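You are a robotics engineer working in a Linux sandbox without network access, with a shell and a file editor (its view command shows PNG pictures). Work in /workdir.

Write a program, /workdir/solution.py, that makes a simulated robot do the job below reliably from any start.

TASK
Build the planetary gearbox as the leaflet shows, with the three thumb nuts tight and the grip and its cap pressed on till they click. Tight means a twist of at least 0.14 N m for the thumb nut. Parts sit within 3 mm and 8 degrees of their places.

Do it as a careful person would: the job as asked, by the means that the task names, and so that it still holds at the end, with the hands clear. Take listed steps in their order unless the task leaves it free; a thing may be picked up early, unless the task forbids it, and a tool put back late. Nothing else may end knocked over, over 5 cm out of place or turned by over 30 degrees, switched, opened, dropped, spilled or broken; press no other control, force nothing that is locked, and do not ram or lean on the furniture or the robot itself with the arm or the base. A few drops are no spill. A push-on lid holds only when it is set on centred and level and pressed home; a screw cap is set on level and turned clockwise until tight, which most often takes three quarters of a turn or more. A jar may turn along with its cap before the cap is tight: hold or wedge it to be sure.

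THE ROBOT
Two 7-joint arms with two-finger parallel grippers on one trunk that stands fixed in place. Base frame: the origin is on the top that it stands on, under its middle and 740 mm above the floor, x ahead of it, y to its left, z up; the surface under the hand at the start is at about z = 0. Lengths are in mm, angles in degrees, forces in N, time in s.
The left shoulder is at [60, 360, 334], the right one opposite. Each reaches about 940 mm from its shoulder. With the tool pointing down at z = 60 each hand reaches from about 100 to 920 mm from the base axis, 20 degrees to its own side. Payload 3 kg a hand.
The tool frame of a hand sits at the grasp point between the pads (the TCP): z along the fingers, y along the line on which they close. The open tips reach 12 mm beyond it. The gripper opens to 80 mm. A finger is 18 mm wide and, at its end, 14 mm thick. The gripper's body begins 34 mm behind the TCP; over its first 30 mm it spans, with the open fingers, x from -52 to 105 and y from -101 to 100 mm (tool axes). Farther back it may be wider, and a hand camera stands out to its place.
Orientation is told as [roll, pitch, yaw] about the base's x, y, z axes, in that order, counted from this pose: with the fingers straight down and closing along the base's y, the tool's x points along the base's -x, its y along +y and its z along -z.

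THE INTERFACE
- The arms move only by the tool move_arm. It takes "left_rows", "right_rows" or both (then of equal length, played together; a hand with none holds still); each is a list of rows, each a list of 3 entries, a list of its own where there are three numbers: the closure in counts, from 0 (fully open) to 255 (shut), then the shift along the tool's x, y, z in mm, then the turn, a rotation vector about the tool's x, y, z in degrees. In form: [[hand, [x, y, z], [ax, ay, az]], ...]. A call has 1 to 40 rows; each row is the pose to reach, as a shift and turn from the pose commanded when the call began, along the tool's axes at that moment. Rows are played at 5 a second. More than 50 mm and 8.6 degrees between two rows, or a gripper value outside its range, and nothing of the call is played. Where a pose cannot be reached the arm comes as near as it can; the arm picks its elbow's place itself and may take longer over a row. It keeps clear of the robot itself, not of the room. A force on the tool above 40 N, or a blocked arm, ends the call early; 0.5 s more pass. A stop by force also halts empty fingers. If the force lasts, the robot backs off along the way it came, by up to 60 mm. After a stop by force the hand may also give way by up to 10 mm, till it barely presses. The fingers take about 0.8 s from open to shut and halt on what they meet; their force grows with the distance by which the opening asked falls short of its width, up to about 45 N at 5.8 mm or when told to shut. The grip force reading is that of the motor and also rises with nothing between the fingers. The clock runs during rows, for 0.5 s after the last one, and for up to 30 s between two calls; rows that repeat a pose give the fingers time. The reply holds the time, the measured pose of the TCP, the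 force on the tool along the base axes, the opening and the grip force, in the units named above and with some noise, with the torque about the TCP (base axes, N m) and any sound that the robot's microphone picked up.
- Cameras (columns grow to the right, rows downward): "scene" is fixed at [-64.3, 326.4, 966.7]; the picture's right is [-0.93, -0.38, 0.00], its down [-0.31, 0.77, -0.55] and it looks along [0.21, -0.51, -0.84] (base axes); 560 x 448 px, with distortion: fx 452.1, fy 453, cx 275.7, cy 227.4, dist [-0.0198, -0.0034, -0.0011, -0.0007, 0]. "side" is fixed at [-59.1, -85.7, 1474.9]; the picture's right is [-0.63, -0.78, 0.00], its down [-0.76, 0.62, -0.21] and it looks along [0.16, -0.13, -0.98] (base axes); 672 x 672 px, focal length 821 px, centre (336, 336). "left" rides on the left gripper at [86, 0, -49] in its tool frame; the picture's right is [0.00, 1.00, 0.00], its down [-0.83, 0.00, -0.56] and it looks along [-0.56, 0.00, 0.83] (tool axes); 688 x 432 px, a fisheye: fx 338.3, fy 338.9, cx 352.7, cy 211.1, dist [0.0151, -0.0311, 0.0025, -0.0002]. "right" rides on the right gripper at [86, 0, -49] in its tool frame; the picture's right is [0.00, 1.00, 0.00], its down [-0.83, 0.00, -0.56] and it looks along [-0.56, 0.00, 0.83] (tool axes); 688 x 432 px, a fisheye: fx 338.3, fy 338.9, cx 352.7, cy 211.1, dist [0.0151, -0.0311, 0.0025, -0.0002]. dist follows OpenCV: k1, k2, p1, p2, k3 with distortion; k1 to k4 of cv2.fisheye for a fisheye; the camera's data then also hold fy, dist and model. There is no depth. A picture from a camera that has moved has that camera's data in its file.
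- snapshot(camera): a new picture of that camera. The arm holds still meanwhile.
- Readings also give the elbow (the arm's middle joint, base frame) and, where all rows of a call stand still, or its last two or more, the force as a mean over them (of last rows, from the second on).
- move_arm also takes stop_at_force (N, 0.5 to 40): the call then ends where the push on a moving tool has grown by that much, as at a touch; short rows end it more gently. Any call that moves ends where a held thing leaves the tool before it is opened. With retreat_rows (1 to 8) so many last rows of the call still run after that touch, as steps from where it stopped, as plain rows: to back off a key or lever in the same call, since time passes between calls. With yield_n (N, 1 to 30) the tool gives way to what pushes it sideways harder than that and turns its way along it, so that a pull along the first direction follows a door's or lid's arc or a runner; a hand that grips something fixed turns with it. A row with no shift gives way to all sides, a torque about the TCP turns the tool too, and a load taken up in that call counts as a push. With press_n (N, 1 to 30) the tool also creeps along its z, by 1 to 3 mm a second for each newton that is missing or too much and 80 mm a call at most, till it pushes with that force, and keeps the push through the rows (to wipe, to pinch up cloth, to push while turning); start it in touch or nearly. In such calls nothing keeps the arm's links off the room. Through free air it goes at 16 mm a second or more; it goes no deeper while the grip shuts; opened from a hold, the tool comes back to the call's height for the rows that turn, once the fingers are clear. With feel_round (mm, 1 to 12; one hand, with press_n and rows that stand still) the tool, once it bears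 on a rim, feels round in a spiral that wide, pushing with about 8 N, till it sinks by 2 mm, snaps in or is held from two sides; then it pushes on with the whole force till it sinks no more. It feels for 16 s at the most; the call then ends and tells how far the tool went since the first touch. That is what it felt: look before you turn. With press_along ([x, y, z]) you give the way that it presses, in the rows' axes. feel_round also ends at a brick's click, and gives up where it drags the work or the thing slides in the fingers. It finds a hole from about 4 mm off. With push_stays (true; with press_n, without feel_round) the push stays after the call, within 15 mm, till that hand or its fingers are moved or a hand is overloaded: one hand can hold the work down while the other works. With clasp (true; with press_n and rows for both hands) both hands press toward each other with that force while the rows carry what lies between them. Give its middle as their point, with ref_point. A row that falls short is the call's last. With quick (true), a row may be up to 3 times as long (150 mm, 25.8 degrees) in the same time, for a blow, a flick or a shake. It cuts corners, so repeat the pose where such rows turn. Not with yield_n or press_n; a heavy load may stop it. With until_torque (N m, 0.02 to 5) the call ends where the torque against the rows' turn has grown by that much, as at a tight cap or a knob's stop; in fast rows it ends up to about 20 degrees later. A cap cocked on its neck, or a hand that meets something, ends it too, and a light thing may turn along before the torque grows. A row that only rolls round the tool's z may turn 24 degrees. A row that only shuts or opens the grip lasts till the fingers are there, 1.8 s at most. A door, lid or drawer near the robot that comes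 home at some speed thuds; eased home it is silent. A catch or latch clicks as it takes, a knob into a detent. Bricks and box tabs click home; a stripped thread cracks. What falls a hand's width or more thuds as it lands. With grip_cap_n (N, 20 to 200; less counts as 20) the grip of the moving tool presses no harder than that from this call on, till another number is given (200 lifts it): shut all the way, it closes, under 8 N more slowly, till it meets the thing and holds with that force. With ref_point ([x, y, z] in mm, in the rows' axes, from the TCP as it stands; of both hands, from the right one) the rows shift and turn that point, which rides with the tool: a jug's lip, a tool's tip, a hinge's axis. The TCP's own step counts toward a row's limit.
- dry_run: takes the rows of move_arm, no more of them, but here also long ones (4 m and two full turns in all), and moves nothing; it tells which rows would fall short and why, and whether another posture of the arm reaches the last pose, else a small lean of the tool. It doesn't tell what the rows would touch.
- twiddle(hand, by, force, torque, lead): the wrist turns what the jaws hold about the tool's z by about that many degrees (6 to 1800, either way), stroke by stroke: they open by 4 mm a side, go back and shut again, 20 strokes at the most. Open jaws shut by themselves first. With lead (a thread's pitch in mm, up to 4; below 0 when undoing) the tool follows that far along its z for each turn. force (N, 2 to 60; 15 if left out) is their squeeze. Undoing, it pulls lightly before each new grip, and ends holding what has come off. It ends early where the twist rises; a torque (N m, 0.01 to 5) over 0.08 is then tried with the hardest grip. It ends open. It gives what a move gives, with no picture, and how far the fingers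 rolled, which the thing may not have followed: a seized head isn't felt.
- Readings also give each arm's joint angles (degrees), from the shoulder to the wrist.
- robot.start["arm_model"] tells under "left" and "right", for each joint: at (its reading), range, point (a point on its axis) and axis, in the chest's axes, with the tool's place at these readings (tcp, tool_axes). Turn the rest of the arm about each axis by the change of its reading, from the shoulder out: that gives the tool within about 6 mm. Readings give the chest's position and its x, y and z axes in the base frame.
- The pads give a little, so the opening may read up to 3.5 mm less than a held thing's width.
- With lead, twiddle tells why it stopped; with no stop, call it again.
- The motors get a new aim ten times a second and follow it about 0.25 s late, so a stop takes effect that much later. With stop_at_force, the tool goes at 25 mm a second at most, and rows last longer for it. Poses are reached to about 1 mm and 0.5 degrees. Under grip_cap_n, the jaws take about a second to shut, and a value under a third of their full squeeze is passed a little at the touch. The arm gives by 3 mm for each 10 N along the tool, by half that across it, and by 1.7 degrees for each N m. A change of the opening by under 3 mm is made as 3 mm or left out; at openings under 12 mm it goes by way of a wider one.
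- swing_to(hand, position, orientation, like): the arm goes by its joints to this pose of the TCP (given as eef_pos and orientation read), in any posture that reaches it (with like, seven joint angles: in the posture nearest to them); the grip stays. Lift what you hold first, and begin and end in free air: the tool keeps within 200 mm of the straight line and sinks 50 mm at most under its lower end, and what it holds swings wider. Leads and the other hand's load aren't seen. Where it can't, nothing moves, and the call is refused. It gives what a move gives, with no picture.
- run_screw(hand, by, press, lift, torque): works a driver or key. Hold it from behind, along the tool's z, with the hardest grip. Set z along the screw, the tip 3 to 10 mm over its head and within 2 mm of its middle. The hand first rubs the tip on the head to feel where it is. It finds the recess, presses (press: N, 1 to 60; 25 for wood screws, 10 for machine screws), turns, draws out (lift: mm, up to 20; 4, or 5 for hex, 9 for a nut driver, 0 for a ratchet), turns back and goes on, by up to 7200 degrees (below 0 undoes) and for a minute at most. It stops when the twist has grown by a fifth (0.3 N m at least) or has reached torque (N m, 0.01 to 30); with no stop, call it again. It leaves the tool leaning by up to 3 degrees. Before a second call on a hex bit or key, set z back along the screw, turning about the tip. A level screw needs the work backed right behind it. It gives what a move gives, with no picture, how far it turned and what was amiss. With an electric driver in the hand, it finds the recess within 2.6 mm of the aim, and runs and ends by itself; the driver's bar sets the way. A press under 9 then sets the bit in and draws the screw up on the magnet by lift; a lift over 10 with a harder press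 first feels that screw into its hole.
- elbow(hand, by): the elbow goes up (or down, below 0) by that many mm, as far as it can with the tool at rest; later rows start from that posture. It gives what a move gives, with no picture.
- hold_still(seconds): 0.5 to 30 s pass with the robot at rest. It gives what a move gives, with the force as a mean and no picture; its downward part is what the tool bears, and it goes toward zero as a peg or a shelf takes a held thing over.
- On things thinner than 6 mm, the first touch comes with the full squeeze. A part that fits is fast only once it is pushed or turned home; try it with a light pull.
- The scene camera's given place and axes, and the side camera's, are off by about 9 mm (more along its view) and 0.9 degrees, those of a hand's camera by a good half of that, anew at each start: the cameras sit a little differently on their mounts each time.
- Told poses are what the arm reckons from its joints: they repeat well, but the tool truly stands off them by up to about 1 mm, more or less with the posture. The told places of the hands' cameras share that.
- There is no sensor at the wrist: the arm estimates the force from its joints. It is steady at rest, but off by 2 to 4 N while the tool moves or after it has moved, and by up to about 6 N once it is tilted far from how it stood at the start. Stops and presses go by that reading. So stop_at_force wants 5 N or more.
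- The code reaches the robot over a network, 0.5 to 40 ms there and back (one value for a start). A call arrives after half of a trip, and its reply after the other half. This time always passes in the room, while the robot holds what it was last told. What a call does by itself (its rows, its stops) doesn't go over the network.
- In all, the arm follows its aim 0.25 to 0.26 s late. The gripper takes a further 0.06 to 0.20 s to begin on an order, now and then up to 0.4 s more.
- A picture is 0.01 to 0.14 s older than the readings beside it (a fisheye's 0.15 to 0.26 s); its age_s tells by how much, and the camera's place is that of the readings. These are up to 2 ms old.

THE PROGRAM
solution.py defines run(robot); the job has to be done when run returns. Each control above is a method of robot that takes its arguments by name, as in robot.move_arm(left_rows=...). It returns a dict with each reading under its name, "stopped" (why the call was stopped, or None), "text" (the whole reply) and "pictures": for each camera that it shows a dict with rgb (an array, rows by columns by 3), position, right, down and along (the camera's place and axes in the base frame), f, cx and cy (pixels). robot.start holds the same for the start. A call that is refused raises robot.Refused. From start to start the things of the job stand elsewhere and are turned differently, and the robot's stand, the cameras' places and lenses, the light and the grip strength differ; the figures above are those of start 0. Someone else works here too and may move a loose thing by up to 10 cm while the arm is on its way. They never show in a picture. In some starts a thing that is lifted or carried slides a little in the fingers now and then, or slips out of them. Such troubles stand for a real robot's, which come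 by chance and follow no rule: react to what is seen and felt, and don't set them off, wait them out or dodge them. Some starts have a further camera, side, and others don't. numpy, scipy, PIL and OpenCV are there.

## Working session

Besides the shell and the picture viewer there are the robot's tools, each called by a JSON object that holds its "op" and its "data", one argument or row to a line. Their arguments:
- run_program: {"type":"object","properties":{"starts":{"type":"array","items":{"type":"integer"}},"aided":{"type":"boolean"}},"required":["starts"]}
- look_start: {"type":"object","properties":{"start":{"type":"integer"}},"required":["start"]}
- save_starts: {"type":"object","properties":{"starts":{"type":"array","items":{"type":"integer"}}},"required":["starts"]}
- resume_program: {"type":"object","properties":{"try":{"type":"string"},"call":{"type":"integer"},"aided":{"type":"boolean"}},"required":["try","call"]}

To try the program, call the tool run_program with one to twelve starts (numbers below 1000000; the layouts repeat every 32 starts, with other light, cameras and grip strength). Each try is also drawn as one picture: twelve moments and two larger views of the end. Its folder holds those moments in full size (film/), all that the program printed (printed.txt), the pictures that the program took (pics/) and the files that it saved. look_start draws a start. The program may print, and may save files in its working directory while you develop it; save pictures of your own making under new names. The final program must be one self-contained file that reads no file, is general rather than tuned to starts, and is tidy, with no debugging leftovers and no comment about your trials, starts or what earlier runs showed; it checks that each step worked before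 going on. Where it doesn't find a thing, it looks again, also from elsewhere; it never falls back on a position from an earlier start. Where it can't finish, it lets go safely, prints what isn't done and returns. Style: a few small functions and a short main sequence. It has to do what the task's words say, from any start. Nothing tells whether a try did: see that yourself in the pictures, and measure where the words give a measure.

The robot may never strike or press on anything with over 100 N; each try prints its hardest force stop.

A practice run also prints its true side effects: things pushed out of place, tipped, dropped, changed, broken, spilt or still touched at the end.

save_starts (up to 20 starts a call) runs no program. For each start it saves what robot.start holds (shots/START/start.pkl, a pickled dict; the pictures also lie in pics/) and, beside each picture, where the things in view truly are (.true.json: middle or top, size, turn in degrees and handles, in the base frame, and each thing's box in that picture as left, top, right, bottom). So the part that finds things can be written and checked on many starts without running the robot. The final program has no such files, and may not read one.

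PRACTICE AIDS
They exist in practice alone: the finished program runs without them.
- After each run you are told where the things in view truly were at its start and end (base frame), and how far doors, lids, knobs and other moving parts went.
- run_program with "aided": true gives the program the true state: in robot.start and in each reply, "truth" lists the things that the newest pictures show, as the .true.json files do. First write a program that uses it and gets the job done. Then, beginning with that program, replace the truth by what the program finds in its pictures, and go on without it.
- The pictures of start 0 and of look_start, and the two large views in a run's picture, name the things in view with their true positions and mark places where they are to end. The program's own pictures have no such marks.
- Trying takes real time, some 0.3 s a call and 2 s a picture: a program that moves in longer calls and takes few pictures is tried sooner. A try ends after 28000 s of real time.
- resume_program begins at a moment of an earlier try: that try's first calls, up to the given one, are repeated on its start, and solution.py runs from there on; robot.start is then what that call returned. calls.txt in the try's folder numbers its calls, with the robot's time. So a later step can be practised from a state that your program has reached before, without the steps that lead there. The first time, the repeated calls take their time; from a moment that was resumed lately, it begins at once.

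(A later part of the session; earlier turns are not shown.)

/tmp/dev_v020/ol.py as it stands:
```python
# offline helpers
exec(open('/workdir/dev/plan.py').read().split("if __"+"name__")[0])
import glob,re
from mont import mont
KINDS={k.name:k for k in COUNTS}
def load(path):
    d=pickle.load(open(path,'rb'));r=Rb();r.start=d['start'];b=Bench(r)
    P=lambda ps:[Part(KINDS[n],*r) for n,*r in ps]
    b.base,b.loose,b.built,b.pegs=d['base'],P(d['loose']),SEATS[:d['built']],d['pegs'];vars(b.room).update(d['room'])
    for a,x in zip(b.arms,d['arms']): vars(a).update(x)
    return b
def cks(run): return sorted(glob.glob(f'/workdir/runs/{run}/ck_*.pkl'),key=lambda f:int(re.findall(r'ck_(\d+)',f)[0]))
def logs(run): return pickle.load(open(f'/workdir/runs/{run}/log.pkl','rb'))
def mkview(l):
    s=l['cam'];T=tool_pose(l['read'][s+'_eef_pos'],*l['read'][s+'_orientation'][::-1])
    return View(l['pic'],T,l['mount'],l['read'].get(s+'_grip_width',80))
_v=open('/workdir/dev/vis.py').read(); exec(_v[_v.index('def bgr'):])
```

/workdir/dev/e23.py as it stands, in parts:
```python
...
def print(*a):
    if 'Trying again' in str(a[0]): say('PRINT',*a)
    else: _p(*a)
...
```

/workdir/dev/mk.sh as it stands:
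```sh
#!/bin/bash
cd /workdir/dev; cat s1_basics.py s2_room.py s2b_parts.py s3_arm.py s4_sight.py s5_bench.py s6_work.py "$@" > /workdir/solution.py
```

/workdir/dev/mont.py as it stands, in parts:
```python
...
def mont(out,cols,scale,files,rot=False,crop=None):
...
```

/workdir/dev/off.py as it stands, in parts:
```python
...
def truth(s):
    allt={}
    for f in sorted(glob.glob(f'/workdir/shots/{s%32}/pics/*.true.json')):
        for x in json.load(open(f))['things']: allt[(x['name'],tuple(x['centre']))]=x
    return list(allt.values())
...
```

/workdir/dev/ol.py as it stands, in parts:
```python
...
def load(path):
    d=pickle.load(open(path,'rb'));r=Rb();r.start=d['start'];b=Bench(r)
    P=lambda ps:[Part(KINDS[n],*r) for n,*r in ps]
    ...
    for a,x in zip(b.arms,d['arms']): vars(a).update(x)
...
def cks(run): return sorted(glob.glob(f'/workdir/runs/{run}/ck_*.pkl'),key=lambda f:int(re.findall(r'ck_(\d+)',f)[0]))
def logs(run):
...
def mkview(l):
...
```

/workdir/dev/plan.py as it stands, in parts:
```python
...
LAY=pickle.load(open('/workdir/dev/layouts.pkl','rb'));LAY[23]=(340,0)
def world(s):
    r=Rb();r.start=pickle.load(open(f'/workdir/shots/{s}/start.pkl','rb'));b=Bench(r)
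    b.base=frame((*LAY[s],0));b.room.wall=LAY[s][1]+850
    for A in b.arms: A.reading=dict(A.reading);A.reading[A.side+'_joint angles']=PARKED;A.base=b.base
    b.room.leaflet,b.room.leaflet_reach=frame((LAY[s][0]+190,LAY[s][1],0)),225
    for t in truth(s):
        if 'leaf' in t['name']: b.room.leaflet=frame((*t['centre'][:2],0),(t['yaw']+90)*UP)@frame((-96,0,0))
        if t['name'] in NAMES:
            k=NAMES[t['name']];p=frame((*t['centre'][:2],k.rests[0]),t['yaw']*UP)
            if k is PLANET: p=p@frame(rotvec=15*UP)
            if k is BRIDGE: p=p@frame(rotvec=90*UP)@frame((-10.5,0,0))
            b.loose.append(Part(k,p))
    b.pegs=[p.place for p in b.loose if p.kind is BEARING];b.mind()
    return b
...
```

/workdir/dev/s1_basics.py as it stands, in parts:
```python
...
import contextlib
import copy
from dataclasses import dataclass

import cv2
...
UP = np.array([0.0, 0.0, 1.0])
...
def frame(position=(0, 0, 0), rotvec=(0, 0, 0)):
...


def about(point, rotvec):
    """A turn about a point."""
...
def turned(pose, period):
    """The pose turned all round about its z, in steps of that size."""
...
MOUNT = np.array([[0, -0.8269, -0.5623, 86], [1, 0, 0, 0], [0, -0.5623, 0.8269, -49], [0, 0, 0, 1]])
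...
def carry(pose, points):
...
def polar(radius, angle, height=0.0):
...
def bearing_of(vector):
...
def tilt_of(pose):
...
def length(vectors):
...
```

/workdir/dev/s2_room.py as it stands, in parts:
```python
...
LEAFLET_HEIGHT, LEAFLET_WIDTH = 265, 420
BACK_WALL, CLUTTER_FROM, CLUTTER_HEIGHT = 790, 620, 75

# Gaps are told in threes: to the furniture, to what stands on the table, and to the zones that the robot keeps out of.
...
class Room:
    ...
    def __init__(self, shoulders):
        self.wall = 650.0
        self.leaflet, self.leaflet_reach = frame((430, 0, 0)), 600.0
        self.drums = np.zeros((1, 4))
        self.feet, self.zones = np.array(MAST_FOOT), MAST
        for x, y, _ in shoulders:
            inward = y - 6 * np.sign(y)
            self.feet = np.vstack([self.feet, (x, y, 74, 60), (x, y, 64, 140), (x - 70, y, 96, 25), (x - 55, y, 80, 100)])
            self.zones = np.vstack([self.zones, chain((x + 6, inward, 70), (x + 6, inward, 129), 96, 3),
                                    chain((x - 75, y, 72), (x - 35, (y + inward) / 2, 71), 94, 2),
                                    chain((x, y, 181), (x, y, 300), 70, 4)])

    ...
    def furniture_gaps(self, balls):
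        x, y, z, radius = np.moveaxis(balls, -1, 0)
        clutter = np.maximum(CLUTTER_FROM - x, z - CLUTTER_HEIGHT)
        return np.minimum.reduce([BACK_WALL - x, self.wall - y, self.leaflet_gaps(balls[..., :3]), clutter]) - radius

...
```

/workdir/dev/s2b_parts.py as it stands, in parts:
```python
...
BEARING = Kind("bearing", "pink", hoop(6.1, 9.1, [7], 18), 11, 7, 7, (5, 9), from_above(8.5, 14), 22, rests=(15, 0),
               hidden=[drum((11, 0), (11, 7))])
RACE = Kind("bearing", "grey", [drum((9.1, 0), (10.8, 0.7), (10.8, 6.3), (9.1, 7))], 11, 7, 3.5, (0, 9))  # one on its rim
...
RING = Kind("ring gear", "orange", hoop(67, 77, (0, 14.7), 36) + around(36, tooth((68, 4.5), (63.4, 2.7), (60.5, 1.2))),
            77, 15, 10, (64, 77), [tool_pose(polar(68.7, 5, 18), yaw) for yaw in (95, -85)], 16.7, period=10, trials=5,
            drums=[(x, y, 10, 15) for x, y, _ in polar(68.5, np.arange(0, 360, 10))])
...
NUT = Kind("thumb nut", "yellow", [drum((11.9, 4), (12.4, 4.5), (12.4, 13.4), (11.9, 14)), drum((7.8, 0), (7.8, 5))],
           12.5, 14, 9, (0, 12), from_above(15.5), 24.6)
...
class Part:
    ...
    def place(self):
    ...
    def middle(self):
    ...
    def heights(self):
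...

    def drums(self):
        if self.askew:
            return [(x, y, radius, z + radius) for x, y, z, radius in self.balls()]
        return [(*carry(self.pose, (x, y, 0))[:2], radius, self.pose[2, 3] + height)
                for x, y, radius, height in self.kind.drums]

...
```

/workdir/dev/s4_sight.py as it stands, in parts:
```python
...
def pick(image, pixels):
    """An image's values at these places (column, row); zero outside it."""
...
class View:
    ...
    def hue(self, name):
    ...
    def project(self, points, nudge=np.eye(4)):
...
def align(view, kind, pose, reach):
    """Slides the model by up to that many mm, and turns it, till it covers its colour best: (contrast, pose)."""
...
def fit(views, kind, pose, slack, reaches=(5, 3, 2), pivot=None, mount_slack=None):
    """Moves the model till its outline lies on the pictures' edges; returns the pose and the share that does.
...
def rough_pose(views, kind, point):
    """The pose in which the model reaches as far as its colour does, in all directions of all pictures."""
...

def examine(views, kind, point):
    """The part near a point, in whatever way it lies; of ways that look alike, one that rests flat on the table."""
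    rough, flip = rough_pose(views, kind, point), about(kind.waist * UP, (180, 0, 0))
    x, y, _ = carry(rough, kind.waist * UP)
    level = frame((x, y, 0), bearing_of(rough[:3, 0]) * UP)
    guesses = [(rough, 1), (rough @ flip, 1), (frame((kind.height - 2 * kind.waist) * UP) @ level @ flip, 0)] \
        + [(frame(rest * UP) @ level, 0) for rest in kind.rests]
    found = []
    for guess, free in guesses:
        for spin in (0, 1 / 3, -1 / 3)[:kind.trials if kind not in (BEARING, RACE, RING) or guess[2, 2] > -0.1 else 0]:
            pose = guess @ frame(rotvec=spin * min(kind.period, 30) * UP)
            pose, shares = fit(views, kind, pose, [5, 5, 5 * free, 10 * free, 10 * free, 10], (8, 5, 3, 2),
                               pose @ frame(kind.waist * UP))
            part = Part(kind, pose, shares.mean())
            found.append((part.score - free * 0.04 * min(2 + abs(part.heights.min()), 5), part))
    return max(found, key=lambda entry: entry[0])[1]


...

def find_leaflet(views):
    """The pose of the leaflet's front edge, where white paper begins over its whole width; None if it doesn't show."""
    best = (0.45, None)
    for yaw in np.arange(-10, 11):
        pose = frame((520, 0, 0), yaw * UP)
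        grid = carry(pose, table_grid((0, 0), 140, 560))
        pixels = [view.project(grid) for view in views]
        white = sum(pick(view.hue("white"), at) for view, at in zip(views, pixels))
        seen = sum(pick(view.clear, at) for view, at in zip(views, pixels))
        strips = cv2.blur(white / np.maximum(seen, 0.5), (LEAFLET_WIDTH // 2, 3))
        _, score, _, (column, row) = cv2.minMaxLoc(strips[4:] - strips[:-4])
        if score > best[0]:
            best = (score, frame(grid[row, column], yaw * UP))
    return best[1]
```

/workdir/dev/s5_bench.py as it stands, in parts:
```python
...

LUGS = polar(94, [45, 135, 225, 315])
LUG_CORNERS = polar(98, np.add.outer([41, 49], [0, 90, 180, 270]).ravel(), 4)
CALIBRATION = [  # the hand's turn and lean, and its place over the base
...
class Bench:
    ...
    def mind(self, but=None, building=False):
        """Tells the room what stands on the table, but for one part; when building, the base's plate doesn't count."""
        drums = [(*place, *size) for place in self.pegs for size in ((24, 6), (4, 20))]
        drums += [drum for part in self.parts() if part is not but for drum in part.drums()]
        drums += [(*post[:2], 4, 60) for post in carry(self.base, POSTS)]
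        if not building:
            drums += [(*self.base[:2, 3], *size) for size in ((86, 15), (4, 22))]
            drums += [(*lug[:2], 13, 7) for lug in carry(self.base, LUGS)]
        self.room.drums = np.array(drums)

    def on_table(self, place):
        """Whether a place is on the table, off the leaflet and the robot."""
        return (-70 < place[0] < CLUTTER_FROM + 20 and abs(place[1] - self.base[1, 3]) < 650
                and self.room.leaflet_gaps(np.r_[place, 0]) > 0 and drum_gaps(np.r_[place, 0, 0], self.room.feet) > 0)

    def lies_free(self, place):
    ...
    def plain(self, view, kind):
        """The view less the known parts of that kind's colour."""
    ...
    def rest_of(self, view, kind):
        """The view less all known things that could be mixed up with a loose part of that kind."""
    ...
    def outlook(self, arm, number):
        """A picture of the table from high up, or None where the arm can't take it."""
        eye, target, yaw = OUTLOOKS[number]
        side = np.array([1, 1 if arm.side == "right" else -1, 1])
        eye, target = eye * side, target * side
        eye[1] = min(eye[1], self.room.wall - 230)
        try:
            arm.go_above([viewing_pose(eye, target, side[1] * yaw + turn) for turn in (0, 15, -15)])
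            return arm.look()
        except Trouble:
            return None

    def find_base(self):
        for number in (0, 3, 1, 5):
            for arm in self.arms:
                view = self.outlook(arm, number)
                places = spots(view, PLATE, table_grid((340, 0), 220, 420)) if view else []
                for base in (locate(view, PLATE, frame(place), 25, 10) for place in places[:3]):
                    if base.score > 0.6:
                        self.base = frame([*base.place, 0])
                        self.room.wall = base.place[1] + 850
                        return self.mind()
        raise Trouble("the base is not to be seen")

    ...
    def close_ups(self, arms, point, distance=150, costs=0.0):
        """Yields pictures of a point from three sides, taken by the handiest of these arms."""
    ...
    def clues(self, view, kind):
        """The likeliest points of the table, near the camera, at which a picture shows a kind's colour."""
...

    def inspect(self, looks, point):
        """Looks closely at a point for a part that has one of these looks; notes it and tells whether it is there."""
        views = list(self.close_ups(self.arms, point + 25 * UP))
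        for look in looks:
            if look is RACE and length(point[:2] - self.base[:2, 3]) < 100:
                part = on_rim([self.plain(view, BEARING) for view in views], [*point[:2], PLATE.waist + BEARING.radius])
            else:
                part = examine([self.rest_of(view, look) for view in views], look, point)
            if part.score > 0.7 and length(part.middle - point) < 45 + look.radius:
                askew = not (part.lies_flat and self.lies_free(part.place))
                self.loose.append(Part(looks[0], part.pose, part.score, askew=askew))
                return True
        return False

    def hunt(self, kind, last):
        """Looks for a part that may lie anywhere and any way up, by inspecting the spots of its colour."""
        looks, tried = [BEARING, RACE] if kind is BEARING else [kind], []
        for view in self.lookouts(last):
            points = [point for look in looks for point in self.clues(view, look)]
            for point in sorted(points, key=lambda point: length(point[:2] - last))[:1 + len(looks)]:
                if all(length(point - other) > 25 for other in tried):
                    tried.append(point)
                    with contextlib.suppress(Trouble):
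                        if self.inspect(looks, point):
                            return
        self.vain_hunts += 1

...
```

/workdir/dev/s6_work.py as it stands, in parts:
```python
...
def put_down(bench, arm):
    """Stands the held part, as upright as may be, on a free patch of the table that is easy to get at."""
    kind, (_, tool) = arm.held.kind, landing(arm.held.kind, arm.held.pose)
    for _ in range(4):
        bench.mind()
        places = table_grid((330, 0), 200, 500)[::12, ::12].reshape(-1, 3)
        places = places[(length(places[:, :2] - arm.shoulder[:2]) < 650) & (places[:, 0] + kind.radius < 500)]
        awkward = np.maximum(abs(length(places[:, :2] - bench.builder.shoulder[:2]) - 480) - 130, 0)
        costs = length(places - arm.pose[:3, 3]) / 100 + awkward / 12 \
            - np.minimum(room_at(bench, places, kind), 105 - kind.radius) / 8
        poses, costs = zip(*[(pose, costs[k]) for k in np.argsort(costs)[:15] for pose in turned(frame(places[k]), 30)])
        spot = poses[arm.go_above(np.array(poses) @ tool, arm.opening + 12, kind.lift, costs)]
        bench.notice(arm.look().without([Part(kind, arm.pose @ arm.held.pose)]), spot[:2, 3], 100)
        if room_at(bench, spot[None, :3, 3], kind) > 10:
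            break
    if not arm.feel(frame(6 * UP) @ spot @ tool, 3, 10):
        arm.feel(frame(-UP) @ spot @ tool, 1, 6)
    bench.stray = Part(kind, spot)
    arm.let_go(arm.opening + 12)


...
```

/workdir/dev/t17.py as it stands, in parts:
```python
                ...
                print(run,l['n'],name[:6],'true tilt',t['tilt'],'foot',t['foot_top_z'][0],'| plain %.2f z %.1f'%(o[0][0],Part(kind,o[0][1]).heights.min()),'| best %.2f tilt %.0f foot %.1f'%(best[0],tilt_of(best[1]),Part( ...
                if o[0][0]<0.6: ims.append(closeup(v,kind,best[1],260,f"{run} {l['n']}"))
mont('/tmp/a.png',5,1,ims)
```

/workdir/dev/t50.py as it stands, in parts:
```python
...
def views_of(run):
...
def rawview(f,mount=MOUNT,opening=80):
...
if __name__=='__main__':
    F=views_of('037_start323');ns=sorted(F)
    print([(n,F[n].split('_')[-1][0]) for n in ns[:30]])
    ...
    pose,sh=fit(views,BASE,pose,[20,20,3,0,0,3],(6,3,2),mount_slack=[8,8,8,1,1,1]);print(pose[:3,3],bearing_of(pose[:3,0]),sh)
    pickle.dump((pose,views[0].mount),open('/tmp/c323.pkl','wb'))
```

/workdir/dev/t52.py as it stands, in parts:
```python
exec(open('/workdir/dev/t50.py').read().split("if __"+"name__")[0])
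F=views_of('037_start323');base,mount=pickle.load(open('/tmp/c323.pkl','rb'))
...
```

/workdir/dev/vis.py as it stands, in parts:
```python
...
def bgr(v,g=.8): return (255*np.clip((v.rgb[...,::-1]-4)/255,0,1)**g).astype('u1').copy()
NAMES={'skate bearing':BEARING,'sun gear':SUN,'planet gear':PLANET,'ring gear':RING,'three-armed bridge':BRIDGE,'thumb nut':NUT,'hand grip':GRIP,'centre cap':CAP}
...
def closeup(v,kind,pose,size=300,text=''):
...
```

```bash
cd /workdir/runs; grep -h -B1 -E "above 40|over 40|40 N" 038*/out.txt | cut -c1-210 | head -16; python3 - <<'E'
import glob,re,collections
D=collections.defaultdict(list)
for f in glob.glob('03*/out.txt'):
    for l in open(f,errors='ignore'):
        m=re.match(r'EXAMINE (.*?) \[(.*?)\] tilt (\d+) score (\S+) low (\S+) TRUE (.*)',l)
        if m and float(m[4])>.7:
            true=m[1].split()[-1] in m[6]
            if float(m[5])<-1.5 or (m[1]=='bearing' and int(m[3])>45): D[m[1],true].append((int(m[3]),float(m[4]),float(m[5])))
for k,v in D.items(): print(k,v[:22])
E
cd ../dev; cat > t53.py <<'E'
exec(open('/workdir/dev/ol.py').read())
run='038_start402';L=logs(run);b=load(cks(run)[-1]);P=np.array([470,385,10.]);ims=[]
for l in L:
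    if l['n']<560 or l['tag'] not in('outlook','close_ups'): continue
    v=mkview(l);px=v.project(P[None])[0];d=length((v.tool@v.mount)[:3,3]-P)
    if d<520 and pick(v.clear,px[None,None])[0,0]>.5 and len(ims)<12:
        c=[np.round(p[:2]).tolist() for k in (BEARING,RACE) for p in b.clues(v,k)];near=[i for i,p in enumerate(c) if length(np.array(p)-P[:2])<25]
        print(l['n'],l['tag'],round(d),len(c),near)
        ims.append(closeup(v,NUT,frame((470,385,0)),260,f"{l['n']}") if 0 else cv2.resize(cv2.getRectSubPix(bgr(v),(100,100),tuple(px.tolist())),(260,260)))
mont('/tmp/a.png',6,1,ims)
E
python3 t53.py
```

```text
   fit pick_up bearing at [333.26 -46.38  12.79] yaw 4.7 tilt [-0.26  0.38] moved [0.13 0.24 0.65] in tool [-2.49 -0.05 17.96] share [1.   0.99]
#207 l move_ ask t234.5 [336.1, -49.3, 32.9] [0.3, 14.5, -58.0] F [0.3, -2.2, 4.3] Mz 0.09 w 0.0 {'stopped': 'stopped in row 2 (left hand): the force on the tool passed its limit at 40 N (the readings are from 
--
#466 l swing ask t551.1 [624.6, 363.7, 100.4] [0.7, -0.5, -60.0] F [-1.6, -1.0, 1.6] Mz 0.45 w 32.3 
#467 l swing ask t552.5 [627.4, 364.5, 103.3] [1.4, -0.5, -76.9] F [0.2, 0.2, 0.6] Mz -0.07 w 32.3 {'stopped': 'stopped (left hand): the force on the tool passed its limit at 40 N (the readings are from after t
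--
   fit pick_up bearing at [350.44 159.9   12.26] yaw 40.9 tilt [-1.48 -0.58] moved [-0.44 -0.54  1.07] in tool [-4.77 -0.2  20.07] share [0.99 0.99]
#465 r move_ ask t529.4 [352.2, 165.2, 33.1] [-0.5, 28.0, 46.0] F [1.5, -1.4, 1.2] Mz -0.21 w 13.3 {'stopped': 'stopped in row 1 (right hand): the force on the tool passed its limit at 40 N (the readings are fr
--
   fit pick_up bearing at [342.19 157.47  11.32] yaw -66.9 tilt [-1.26 -0.76] moved [-0.31 -0.42  0.02] in tool [-5.34 -0.32 20.49] share [1. 1.]
#643 r move_ ask t745.1 [344.7, 163.4, 32.9] [0.3, 27.8, 39.3] F [0.1, 1.1, 2.2] Mz 0.14 w 10.4 {'stopped': 'stopped in row 1 (right hand): the force on the tool passed its limit at 40 N (the readings are from 
--
   fit pick_up bearing at [311.37 -38.76  11.1 ] yaw 88.5 tilt [-3.45 -0.28] moved [ 0.33  0.27 -1.21] in tool [-6.41  0.06 19.92] share [0.99 1.  ]
#463 r move_ ask t534.1 [310.1, -33.6, 33.0] [-2.5, 27.9, 60.2] F [1.2, -0.5, 1.7] Mz -0.08 w 21.4 {'stopped': 'stopped in row 1 (right hand): the force on the tool passed its limit at 40 N (the readings are fr
--
   fit pick_up bearing at [304.17 -43.92  11.9 ] yaw 1.6 tilt [-2.45  0.61] moved [ 0.21  0.21 -0.44] in tool [-2.85  0.08 18.42] share [0.98 1.  ]
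('bearing', False) [(80, 0.82, -76.7), (57, 0.82, -169.6), (79, 0.78, -173.2), (60, 0.76, -320.0), (79, 0.73, -5.8), (54, 0.76, -427.5), (80, 0.71, -4.2), (80, 0.72, -3.1)]
('bearing', True) [(65, 0.8, -187.4), (3, 0.95, -1.7), (3, 0.96, -2.1), (3, 0.98, -1.9), (3, 0.94, -2.2), (3, 0.94, -1.8), (3, 0.95, -2.0), (3, 0.94, -1.9), (3, 0.95, -2.1), (3, 0.96, -2.0), (3, 0.95, -1.9), (3, 0.93, -2.2), (2, 0.98, -2.0), (3, 0.96, -2.0), (2, 0.96, -1.8), (3, 0.97, -2.1), (91, 0.84, 1.0), (92, 0.74, 0.9), (3, 0.93, -1.8), (3, 0.91, -1.6), (3, 0.96, -1.6), (90, 0.88, 1.1)]
('grip', True) [(90, 0.93, -1.8)]
710 outlook 443 10 [1, 6]
732 outlook 452 10 [0, 5]
738 outlook 388 10 [1, 2, 5, 8]
744 outlook 317 10 [0, 5, 8]
768 outlook 515 10 [1, 5]
773 close_ups 139 10 [0, 5, 8]
778 close_ups 150 10 [0, 6, 9]
784 close_ups 158 10 [0, 5, 8]
883 close_ups 479 10 [0, 7]
1006 close_ups 412 10 [1, 5]
1164 outlook 443 10 [0, 5]
1173 outlook 450 10 [0, 5]
```

View /tmp/a.png

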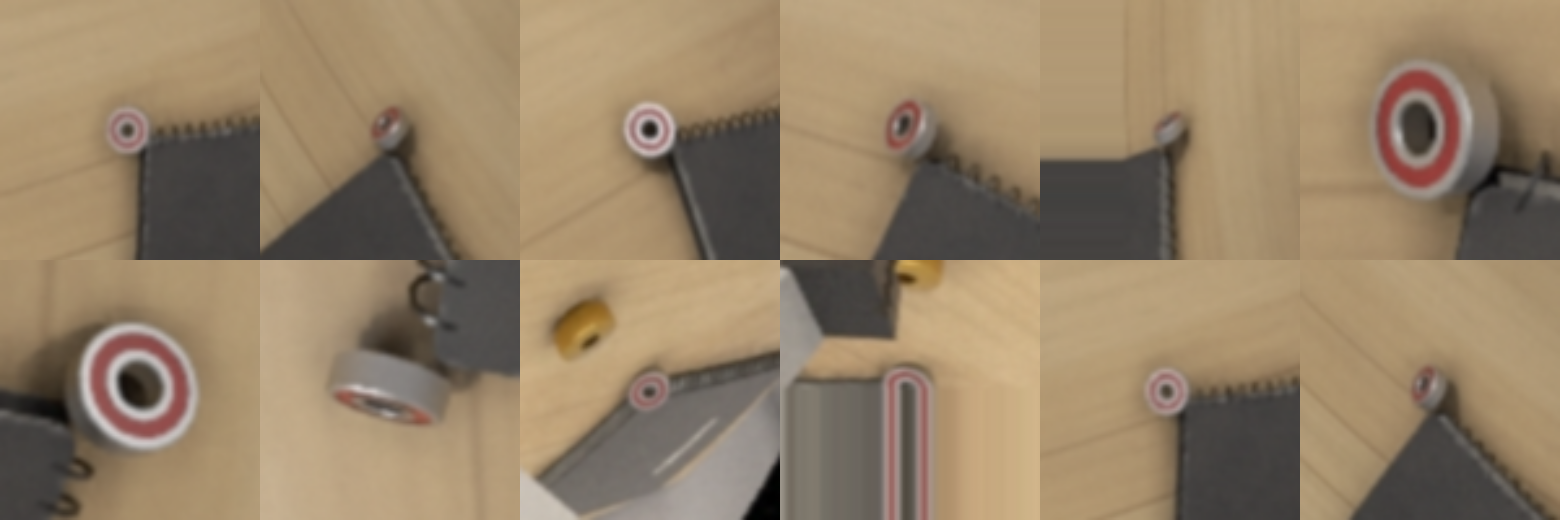

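```bash
cd /workdir/dev; grep -E "^#46[0-9] |^#47[0-3] " ../runs/038_start402/out.txt | cut -c1-330; grep leaflet ../runs/038_start402/out.txt | head -2; cat > t54.py <<'E'
exec(open('/workdir/dev/ol.py').read())
run='038_start402';L=logs(run);b=load(cks(run)[1]);a=b.arms[1]
l=[l for l in L if l['n']<467][-1];print(l['n'],l['cam'],l['read']['left_joint angles'],l['read']['left_eef_pos'])
for l in L:
    if 455<l['n']<490: print(l['n'],l['cam'],l['read'][l['cam']+'_joint angles'],l['read'][l['cam']+'_eef_pos'],l['read'][l['cam']+'_orientation'])
mont('/tmp/a.png',3,.7,[cv2.imread(l['file'])[::-1,::-1] for l in L if 455<l['n']<490]+[cv2.resize(cv2.imread(f),(688,432)) for f in sorted(glob.glob(f'/workdir/runs/{run}/pics/000_s*.png'))])
E
python3 t54.py
```

```text
#460 l swing ask t543.5 [627.4, 364.5, 100.0] [0.2, 0.1, 15.0] F [-0.1, -2.3, 1.0] Mz -0.15 w 32.3 
#461 l swing ask t545.3 [625.2, 364.0, 100.7] [-0.6, -0.1, 59.2] F [-5.0, -5.5, 3.8] Mz -0.32 w 32.3 
#464 picture 89 close_ups q [  0  24   0 124   1  31  58]
#465 l swing ask t548.9 [625.3, 363.6, 100.0] [-0.1, -0.3, -0.6] F [0.3, 0.2, -0.7] Mz 0.13 w 32.3 
#466 l swing ask t551.1 [624.6, 363.7, 100.4] [0.7, -0.5, -60.0] F [-1.6, -1.0, 1.6] Mz 0.45 w 32.3 
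#467 l swing ask t552.5 [627.4, 364.5, 103.3] [1.4, -0.5, -76.9] F [0.2, 0.2, 0.6] Mz -0.07 w 32.3 {'stopped': 'stopped (left hand): the force on the tool passed its limit at 40 N (the readings are from after the stop); the commanded pose is now the measured one'}
#468 l swing ask t554.5 [581.1, 397.9, 148.5] [0.9, 0.5, -113.7] F [-0.6, -0.1, 0.0] Mz -0.13 w 32.3 
#469 l swing ask t556.2 [526.7, 423.3, 183.3] [0.1, 0.5, -150.0] F [0.9, -0.9, 0.5] Mz -0.29 w 32.3 
#472 picture 90 close_ups q [ -10    1    3  143    0   36 -158]
#473 l swing ask t559.6 [561.8, 405.3, 338.1] [0.2, 0.5, -99.7] F [-0.4, -0.4, -0.4] Mz -0.06 w 32.3 
leaflet [486.28 -16.59   0.     0.     0.     1.  ]
464 left [-0.1, 23.8, -0.3, 124.5, 0.7, 31.1, 58.2] [625.2, 364.0, 100.7]
459 left [-0.4, 24.3, 0.1, 123.5, -0.5, 32.4, -29.9] [627.2, 363.3, 100.2] [0.1, 0.3, -30.0]
464 left [-0.1, 23.8, -0.3, 124.5, 0.7, 31.1, 58.2] [625.2, 364.0, 100.7] [-0.7, -0.1, 59.2]
472 left [-10.5, 0.8, 2.8, 142.7, -0.2, 36.2, -157.5] [526.8, 423.2, 183.1] [0.1, 0.4, -149.9]
479 right [21.3, -10.1, -0.4, 128.3, 3.5, 95.9, 5.4] [392.2, -219.4, 330.9] [0.1, 34.2, 14.8]
484 right [74.3, 3.9, 3.1, 157.1, -0.6, 19.4, 18.1] [145.2, 23.8, 99.7] [-0.1, 0.4, 59.8]
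```

View /tmp/a.png

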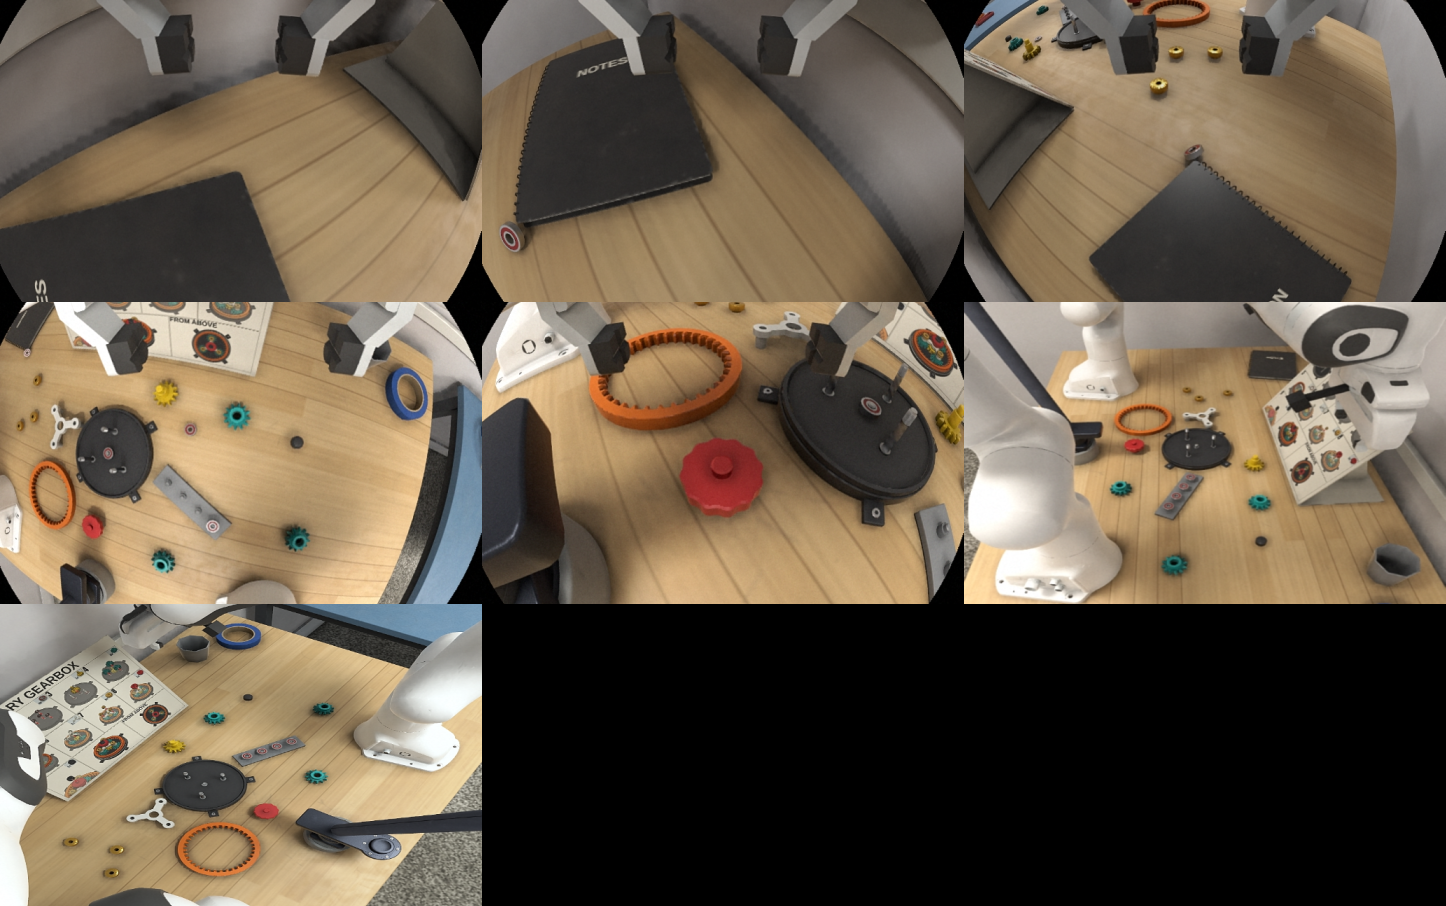

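```bash
cd /workdir/dev; cat > t55.py <<'E'
exec(open('/workdir/dev/ol.py').read())
print({k:tuple(round(x) for x in v) for k,v in sorted(LAY.items())})
for s in range(32):
    print(s,round(LAY[s][0]),[(t['name'][:6],round(t['centre'][0]),round(t['centre'][1]-LAY[s][1])) for t in truth(s) if t['name'] not in NAMES and 'holder' not in t['name']]) if round(LAY[s][0],-1)!=340 or s<2 else 0
ims=[]
for run,ns in(('038_start402',(459,464,479)),('038_start411',None),('038_start401',None)):
    L=logs(run)
    for l in ([l for l in L if l['n'] in ns] if ns else [l for l in L if l['tag']=='outlook'][:1]):
        v=mkview(l);im=bgr(v)
        for x,c in((660,(255,0,0)),(710,(0,255,0)),(760,(0,0,255))):
            for q in v.project(np.c_[np.full(60,x),np.linspace(-700,700,60),np.zeros(60)]): cv2.circle(im,tuple(q.round().astype(int).tolist()),1,c,-1)
        cv2.putText(im,f"{run} {l['n']}",(2,12),0,.5,(255,255,0));ims.append(im)
mont('/tmp/a.png',3,.8,ims)
E
python3 t55.py
```

```text
{0: (340, -200), 1: (340, 0), 2: (290, 50), 3: (340, 0), 4: (340, 200), 5: (340, 100), 6: (290, -50), 7: (340, 100), 8: (340, 100), 9: (340, 0), 10: (340, 100), 11: (340, 0), 12: (340, 0), 13: (340, -100), 14: (290, 50), 15: (290, 50), 16: (340, -200), 17: (340, 100), 18: (290, 0), 19: (340, -50), 20: (340, 100), 21: (340, 100), 22: (340, -100), 23: (340, 0), 24: (340, 0), 25: (340, 0), 26: (340, 0), 27: (290, 50), 28: (340, 0), 29: (340, 0), 30: (340, -100), 31: (290, -50)}
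0 340 [('gearbo', 641, 107)]
1 340 [('gearbo', 628, 30)]
2 290 [('gearbo', 593, 33)]
6 290 [('gearbo', 530, 32)]
14 290 [('gearbo', 555, 99)]
15 290 [('gearbo', 569, -65)]
18 290 [('gearbo', 586, -15)]
27 290 [('gearbo', 586, 99)]
31 290 [('gearbo', 582, 56)]
```

View /tmp/a.png

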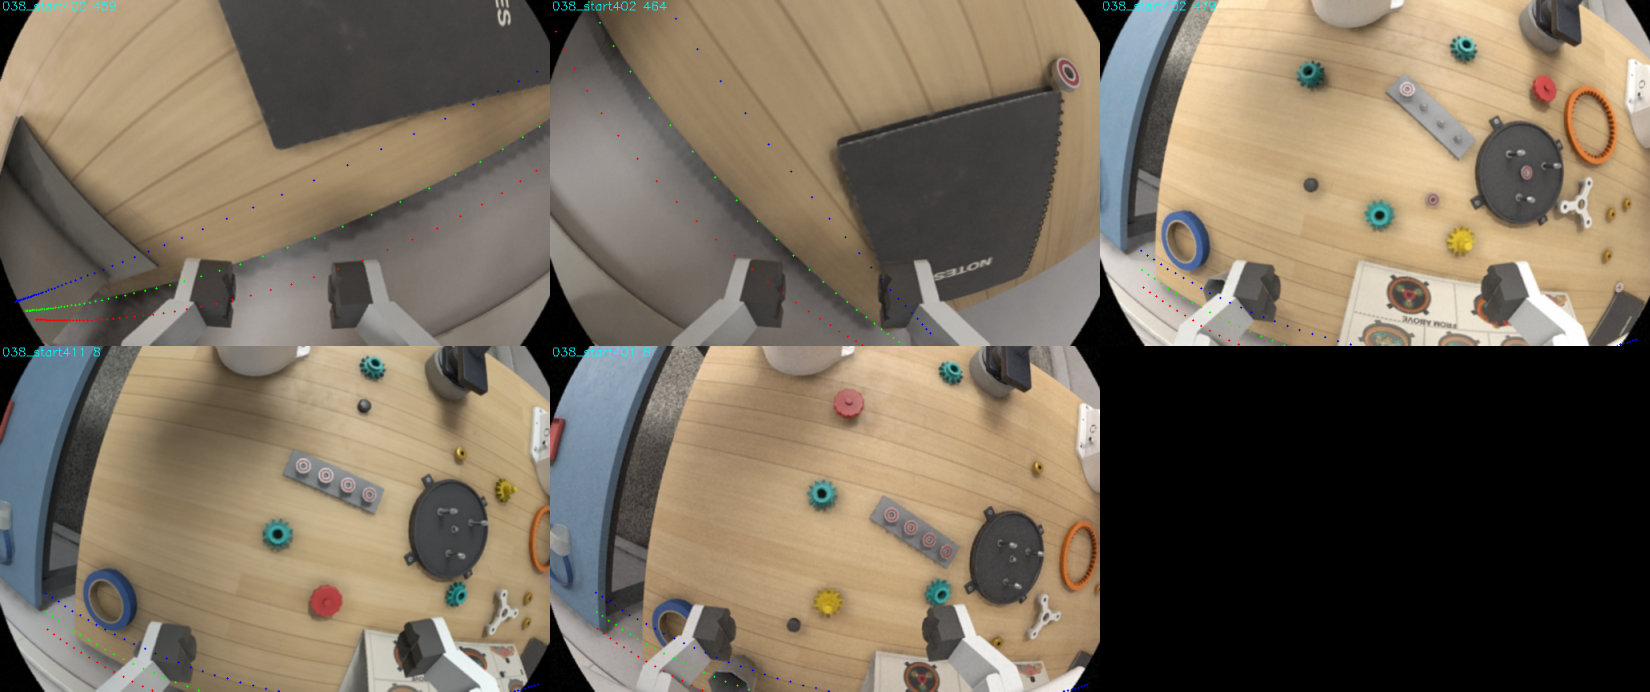

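```bash
cd /workdir/dev
grep -n "wall\|CLUTTER\|BACK_WALL" s*.py plan.py
python3 - <<'E'
def sub(f,a,b):
    s=open(f).read(); assert s.count(a)==1,(f,a,s.count(a)); open(f,'w').write(s.replace(a,b))
# walls go with the base
sub('s2_room.py','BACK_WALL, CLUTTER_FROM, CLUTTER_HEIGHT = 790, 620, 75\n','BACK_WALL, LEFT_WALL, CLUTTER_FROM, CLUTTER_HEIGHT = 430, 850, 280, 75  # counted from the gearbox\'s base\n')
sub('s2_room.py','        self.wall = 650.0\n','        self.middle = np.array([290.0, -200.0, 0.0])  # of the base; till that is seen, the walls are taken to be near\n')
sub('s2_room.py','''        x, y, z, radius = np.moveaxis(balls, -1, 0)
        clutter''','''        x, y, z, radius = np.moveaxis(balls - np.r_[self.middle, 0], -1, 0)
        clutter''')
sub('s2_room.py','self.wall - y,','LEFT_WALL - y,')
sub('s5_bench.py','''        return (-70 < place[0] < CLUTTER_FROM + 20 and abs(place[1] - self.base[1, 3]) < 650
''','''        return (-70 < place[0] < self.base[0, 3] + CLUTTER_FROM + 20 and abs(place[1] - self.base[1, 3]) < 650
''')
sub('s5_bench.py','self.room.wall - 230','self.room.middle[1] + LEFT_WALL - 230')
sub('s5_bench.py','''                        self.base = frame([*base.place, 0])
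                        self.room.wall = base.place[1] + 850
''','''                        self.room.middle = np.r_[base.place, 0]
                        self.base = frame(self.room.middle)
''')
sub('s6_work.py','''        places = places[(length(places[:, :2] - arm.shoulder[:2]) < 650) & (places[:, 0] + kind.radius < 500)]
''','''        places = places[(length(places[:, :2] - arm.shoulder[:2]) < 650)
                        & (places[:, 0] + kind.radius < bench.base[0, 3] + 160)]
''')
sub('plan.py','b.room.wall=LAY[s][1]+850','b.room.middle=b.base[:3,3]')
# plate, lip and pin
sub('s5_bench.py','''            drums += [(*self.base[:2, 3], *size) for size in ((86, 15), (4, 22))]
            drums += [(*lug[:2], 13, 7) for lug in carry(self.base, LUGS)]
''','''            drums += [(*self.base[:2, 3], *size) for size in ((86, PLATE_TOP), (4, 22))]
            drums += [(*lug[:2], 13, 7) for lug in carry(self.base, LUGS)]
            drums += [(*lip[:2], 4.5, 15) for lip in carry(self.base, LIP)]
''')
sub('s5_bench.py','''LUGS = polar(94, [45, 135, 225, 315])
''','''PLATE_TOP, LIP = 12, polar(81.5, np.arange(0, 360, 9))
LUGS = polar(94, [45, 135, 225, 315])
''')
s=open('s4_sight.py').read()
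a,b=s.index('def examine('),s.index('def find_leaflet(')
s=s[:a]+'''def examine(views, kind, point, floors):
    """The part near a point, in whatever way it lies; of ways that look alike, one that rests flat on one of the floors."""
    rough, flip = rough_pose(views, kind, point), about(kind.waist * UP, (180, 0, 0))
    x, y, _ = carry(rough, kind.waist * UP)
    level = frame((x, y, 0), bearing_of(rough[:3, 0]) * UP)
    guesses = [(rough, 1), (rough @ flip, 1)] + [(frame(rest * UP) @ level, 0) for rest in {*kind.rests, *floors}] \\
        + [(frame((floor + kind.height - 2 * kind.waist) * UP) @ level @ flip, 0) for floor in floors]
    found = []
    for guess, free in guesses:
        for spin in (0, 1 / 3, -1 / 3)[:kind.trials if kind not in (BEARING, RING) or guess[2, 2] > -0.1 else 0]:
            pose = guess @ frame(rotvec=spin * min(kind.period, 30) * UP)
            pose, shares = fit(views, kind, pose, [5, 5, 5 * free, 10 * free, 10 * free, 10], (8, 5, 3, 2),
                               pose @ frame(kind.waist * UP))
            part = Part(kind, pose, shares.mean())
            found.append((part.score - free * 0.04 * min(2 + abs(part.heights.min() - np.array(floors)).min(), 5), part))
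    return max(found, key=lambda entry: entry[0])[1]


def on_edge(views, point, floors):
    """The bearing that leans or stands on its rim near a point, going by the pictures that face one of its seals."""
    def facing(pose):
        eyes = carry(np.linalg.inv(pose), [(view.tool @ view.mount)[:3, 3] for view in views])
        return [view for view, eye in zip(views, eyes) if eye[2] > 0.25 * length(eye)]

    guesses, found = [], []
    for floor, tilt in itertools.product(floors, (45, 65, 90)):
        tipped = Part(BEARING, about(BEARING.height / 2 * UP, (0, tilt, 0)))
        poses = turned(frame([*point[:2], floor - tipped.heights.min()]), 15) @ tipped.pose
        guesses += [align(view, BEARING, pose, 35) for pose in poses for view in facing(pose)]
    for strength, pose in sorted(guesses, key=lambda guess: -guess[0])[:12]:
        if facing(pose):
            pose, shares = fit(facing(pose), BEARING, pose, [5, 5, 1, 10, 10, 0], (6, 4, 2), frame(pose[:3, 3]))
            found.append(Part(BEARING, pose, (shares.mean() + 0.05 * len(shares)) * min(1.0, 0.45 + strength)))
    return max(found, key=lambda part: part.score)


'''+s[b:]
open('s4_sight.py','w').write(s)
sub('s1_basics.py','import copy\n','import copy\nimport itertools\n')
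s=open('s5_bench.py').read()
a,b=s.index('    def inspect('),s.index('    def hunt(')
s=s[:a]+'''    def inspect(self, kind, point):
        """Looks closely at a point for a part of that kind; notes it and tells whether it is there."""
        views = list(self.close_ups(self.arms, point + 25 * UP))
        floors = [0, PLATE_TOP] if length(point - self.base[:3, 3]) < 110 else [0]
        part = examine([self.rest_of(view, kind) for view in views], kind, point, floors)
        if kind is BEARING and not part.shows_at(point):
            part = on_edge([self.plain(view, RACE) for view in views], point, floors)
        if part.shows_at(point):
            part.askew = not (part.lies_flat and self.lies_free(part.place))
            self.loose.append(part)
        return part in self.loose

'''+s[b:]
s=s.replace('if self.inspect(looks, point):','if self.inspect(kind, point):')
open('s5_bench.py','w').write(s)
sub('s2b_parts.py','''    def drums(self):
        if self.askew''','''    def shows_at(self, point):
        return self.score > 0.7 and length(self.middle - point) < 45 + self.kind.radius and self.heights.min() > -4

    def drums(self):
        if self.askew''')
E
cat > t56.py <<'E'
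# re-examines logged close-up triples for bearings
exec(open('/workdir/dev/ol.py').read())
import sys
for run in sys.argv[1:]:
    L=logs(run);txt=open(f'/workdir/runs/{run}/out.txt',errors='ignore').read().split('\n');C=cks(run);last=None;seen=[]
    pic=None;done=set();shown=0
    for line in txt:
        m=re.match(r'#\d+ picture (\d+)',line)
        if m: pic=int(m[1])
        m=re.match(r'EXAMINE bearing \[(.*?)\] tilt (\d+) score (\S+)',line)
        if not m or pic in done: continue
        done.add(pic);ls=L[pic-2:pic+1]
        b=load([c for c in C if int(re.findall(r'ck_(\d+)',c)[0])<ls[0]['n']][-1])
        V=[mkview(l) for l in ls]
        cams=[v.tool@MOUNT for v in V];A=sum(np.eye(3)-np.outer(c[:3,2],c[:3,2]) for c in cams)
        pt=np.mean([c[:3,3]+150*c[:3,2] for c in cams],0)*[1,1,0]
        if any(length(pt-q)<12 for q in seen): continue
        seen.append(pt)
        T=[t for l in ls for t in l['truth'] or [] if 'skate' in t['name'] and length(np.array(t['centre'][:2])-pt[:2])<40 and t['centre'][2] not in(18,19)][:1]
        floors=[0,12] if length(pt-b.base[:3,3])<110 else [0];t=time.time()
        p=examine([b.rest_of(v,BEARING) for v in V],BEARING,pt,floors);how='ex'
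        if not p.shows_at(pt): p=on_edge([b.plain(v,RACE) for v in V],pt,floors);how='edge'
        if p.shows_at(pt) and (how=='edge' or not T or tilt_of(p.pose)>1 or length(carry(p.pose,3.5*UP)-T[0]['centre'])>1.7) or T and not p.shows_at(pt) or how=='edge' and p.score>.55:
            print(run[-3:],ls[0]['n'],how,p.shows_at(pt),'%.2f'%p.score,carry(p.pose,3.5*UP),'tilt %.0f low %.1f'%(tilt_of(p.pose),p.heights.min()),[(x['centre'],x.get('tilt')) for x in T],'%.1fs'%(time.time()-t),flush=True)
    print(run,len(seen),'spots',flush=True)
E
ls -d ../runs/03[23]*; (python3 t56.py 038_start402 038_start401 038_start403 038_start404 $(cd ../runs; ls -d 033*) > /tmp/o1 2>&1 &  python3 t56.py 038_start408 038_start406 038_start409 038_start411 > /tmp/o2 2>&1; wait); cat /tmp/o1 /tmp/o2
```

```text
s2_room.py:39:BACK_WALL, CLUTTER_FROM, CLUTTER_HEIGHT = 790, 620, 75
s2_room.py:46:    """The walls, the clutter along the table's far edge, the leaflet, the robot's fixed parts and what lies about."""
s2_room.py:49:        self.wall = 650.0
s2_room.py:67:        clutter = np.maximum(CLUTTER_FROM - x, z - CLUTTER_HEIGHT)
s2_room.py:68:        return np.minimum.reduce([BACK_WALL - x, self.wall - y, self.leaflet_gaps(balls[..., :3]), clutter]) - radius
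s5_bench.py:50:        return (-70 < place[0] < CLUTTER_FROM + 20 and abs(place[1] - self.base[1, 3]) < 650
s5_bench.py:108:        eye[1] = min(eye[1], self.room.wall - 230)
s5_bench.py:123:                        self.room.wall = base.place[1] + 850
plan.py:8:    b.base=frame((*LAY[s],0));b.room.wall=LAY[s][1]+850
../runs/032_start214
../runs/032_start215
../runs/032_start216
../runs/032_start217
../runs/033_start214
../runs/033_start215
../runs/033_start217
402 397 ex True 0.92 [328.3 -25.7  15.5] tilt 0 low 12.0 [] 2.0s
402 440 edge True 0.90 [470.3 385.5   8.5] tilt 44 low -1.6 [([470.0, 385.0, 10.0], 136)] 4.5s
402 508 edge False 0.65 [ 72.5 267.4  10.6] tilt 76 low -0.9 [] 3.9s
402 773 edge True 0.96 [469.5 385.2   9.5] tilt 42 low -0.4 [([470.0, 385.0, 10.0], 136)] 2.4s
038_start402 35 spots
401 406 ex True 0.83 [334.5 116.3  20.1] tilt 33 low 11.1 [([335.0, 115.0, 21.0], 36)] 1.8s
038_start401 6 spots
038_start403 4 spots
038_start404 6 spots
Traceback (most recent call last):
  File "/workdir/dev/t56.py", line 14, in <module>
    V=[mkview(l) for l in ls]
       ~~~~~~^^^
  File "<string>", line 21, in mkview
  File "<string>", line 729, in __init__
KeyError: 'rgb'
408 162 ex True 0.99 [277.    8.3  15.5] tilt 0 low 12.0 [] 1.9s
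408 438 ex True 0.98 [389.1  41.1  15.5] tilt 0 low 12.0 [] 1.4s
408 850 ex True 0.73 [ 195.9 -258.3    8.1] tilt 80 low -3.3 [] 1.5s
038_start408 10 spots
038_start406 7 spots
409 201 ex True 0.99 [393.9 219.8   3.5] tilt 0 low 0.0 [] 1.1s
409 286 ex True 0.84 [402.8  12.3  15.5] tilt 0 low 12.0 [] 1.4s
409 336 ex True 0.86 [393.2  12.1  15.5] tilt 0 low 12.0 [] 1.8s
409 380 ex True 0.93 [ 466.4 -428.1    3.5] tilt 0 low -0.0 [] 1.2s
409 808 ex True 0.95 [260.1 -82.5   5.5] tilt 13 low -0.4 [([260.0, -83.0, 6.0], 14)] 0.9s
038_start409 10 spots
038_start411 6 spots
```

```bash
cd /workdir/dev; cat > t57.py <<'E'
exec(open('/workdir/dev/t50.py').read().split("if __"+"name__")[0])
F=views_of('037_start323');base,mount=pickle.load(open('/tmp/c323.pkl','rb'))
for ns in ([222,227,233],[206,211,217],[243,248,253]):
    V=[rawview(F[n],mount) for n in ns];p=examine(V,BEARING,np.array([350,15,0]),[0,12]);print('ex',p.score,p.middle,tilt_of(p.pose))
    p=on_edge(V,[350,15,0],[0,12]);print(p.score,carry(p.pose,3.5*UP),tilt_of(p.pose))
run='038_start408';L=logs(run);b=load(cks(run)[-1]);ls=[l for l in L if l['n']>=850][:3];V=[mkview(l) for l in ls];pt=np.array([195,-258,0])
p=examine([b.rest_of(v,BEARING) for v in V],BEARING,pt,[0]);print(p.score,fit(V,BEARING,p.pose,[.1]*6,(2,))[1].round(2).tolist())
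ims=[closeup(v,BEARING,p.pose,250) for v in V]
for v in V:
    w=copy.copy(v);w.rgb=np.repeat(v.hue('pink')[...,None],3,2)*255;ims.append(closeup(w,BEARING,p.pose,250))
mont('/tmp/a.png',6,1,ims)
E
python3 t57.py
```

```text
ex 0.317514770344959 [339.4  24.9  22. ] 8.537736462515939e-07
0.9410891089108911 [340.5  25.2  22.7] 89.23948737305784
ex 0.17359976540572242 [326.   18.9   7. ] 0.0
0.8915601023017903 [340.1  25.6  23.9] 88.57989751782489
ex 0.0 [378.   23.1   7. ] 0.0
0.8410353535353535 [340.   25.6  23.6] 86.94562594638852
0.7166660421136125 [0.77, 0.61, 0.78]
```

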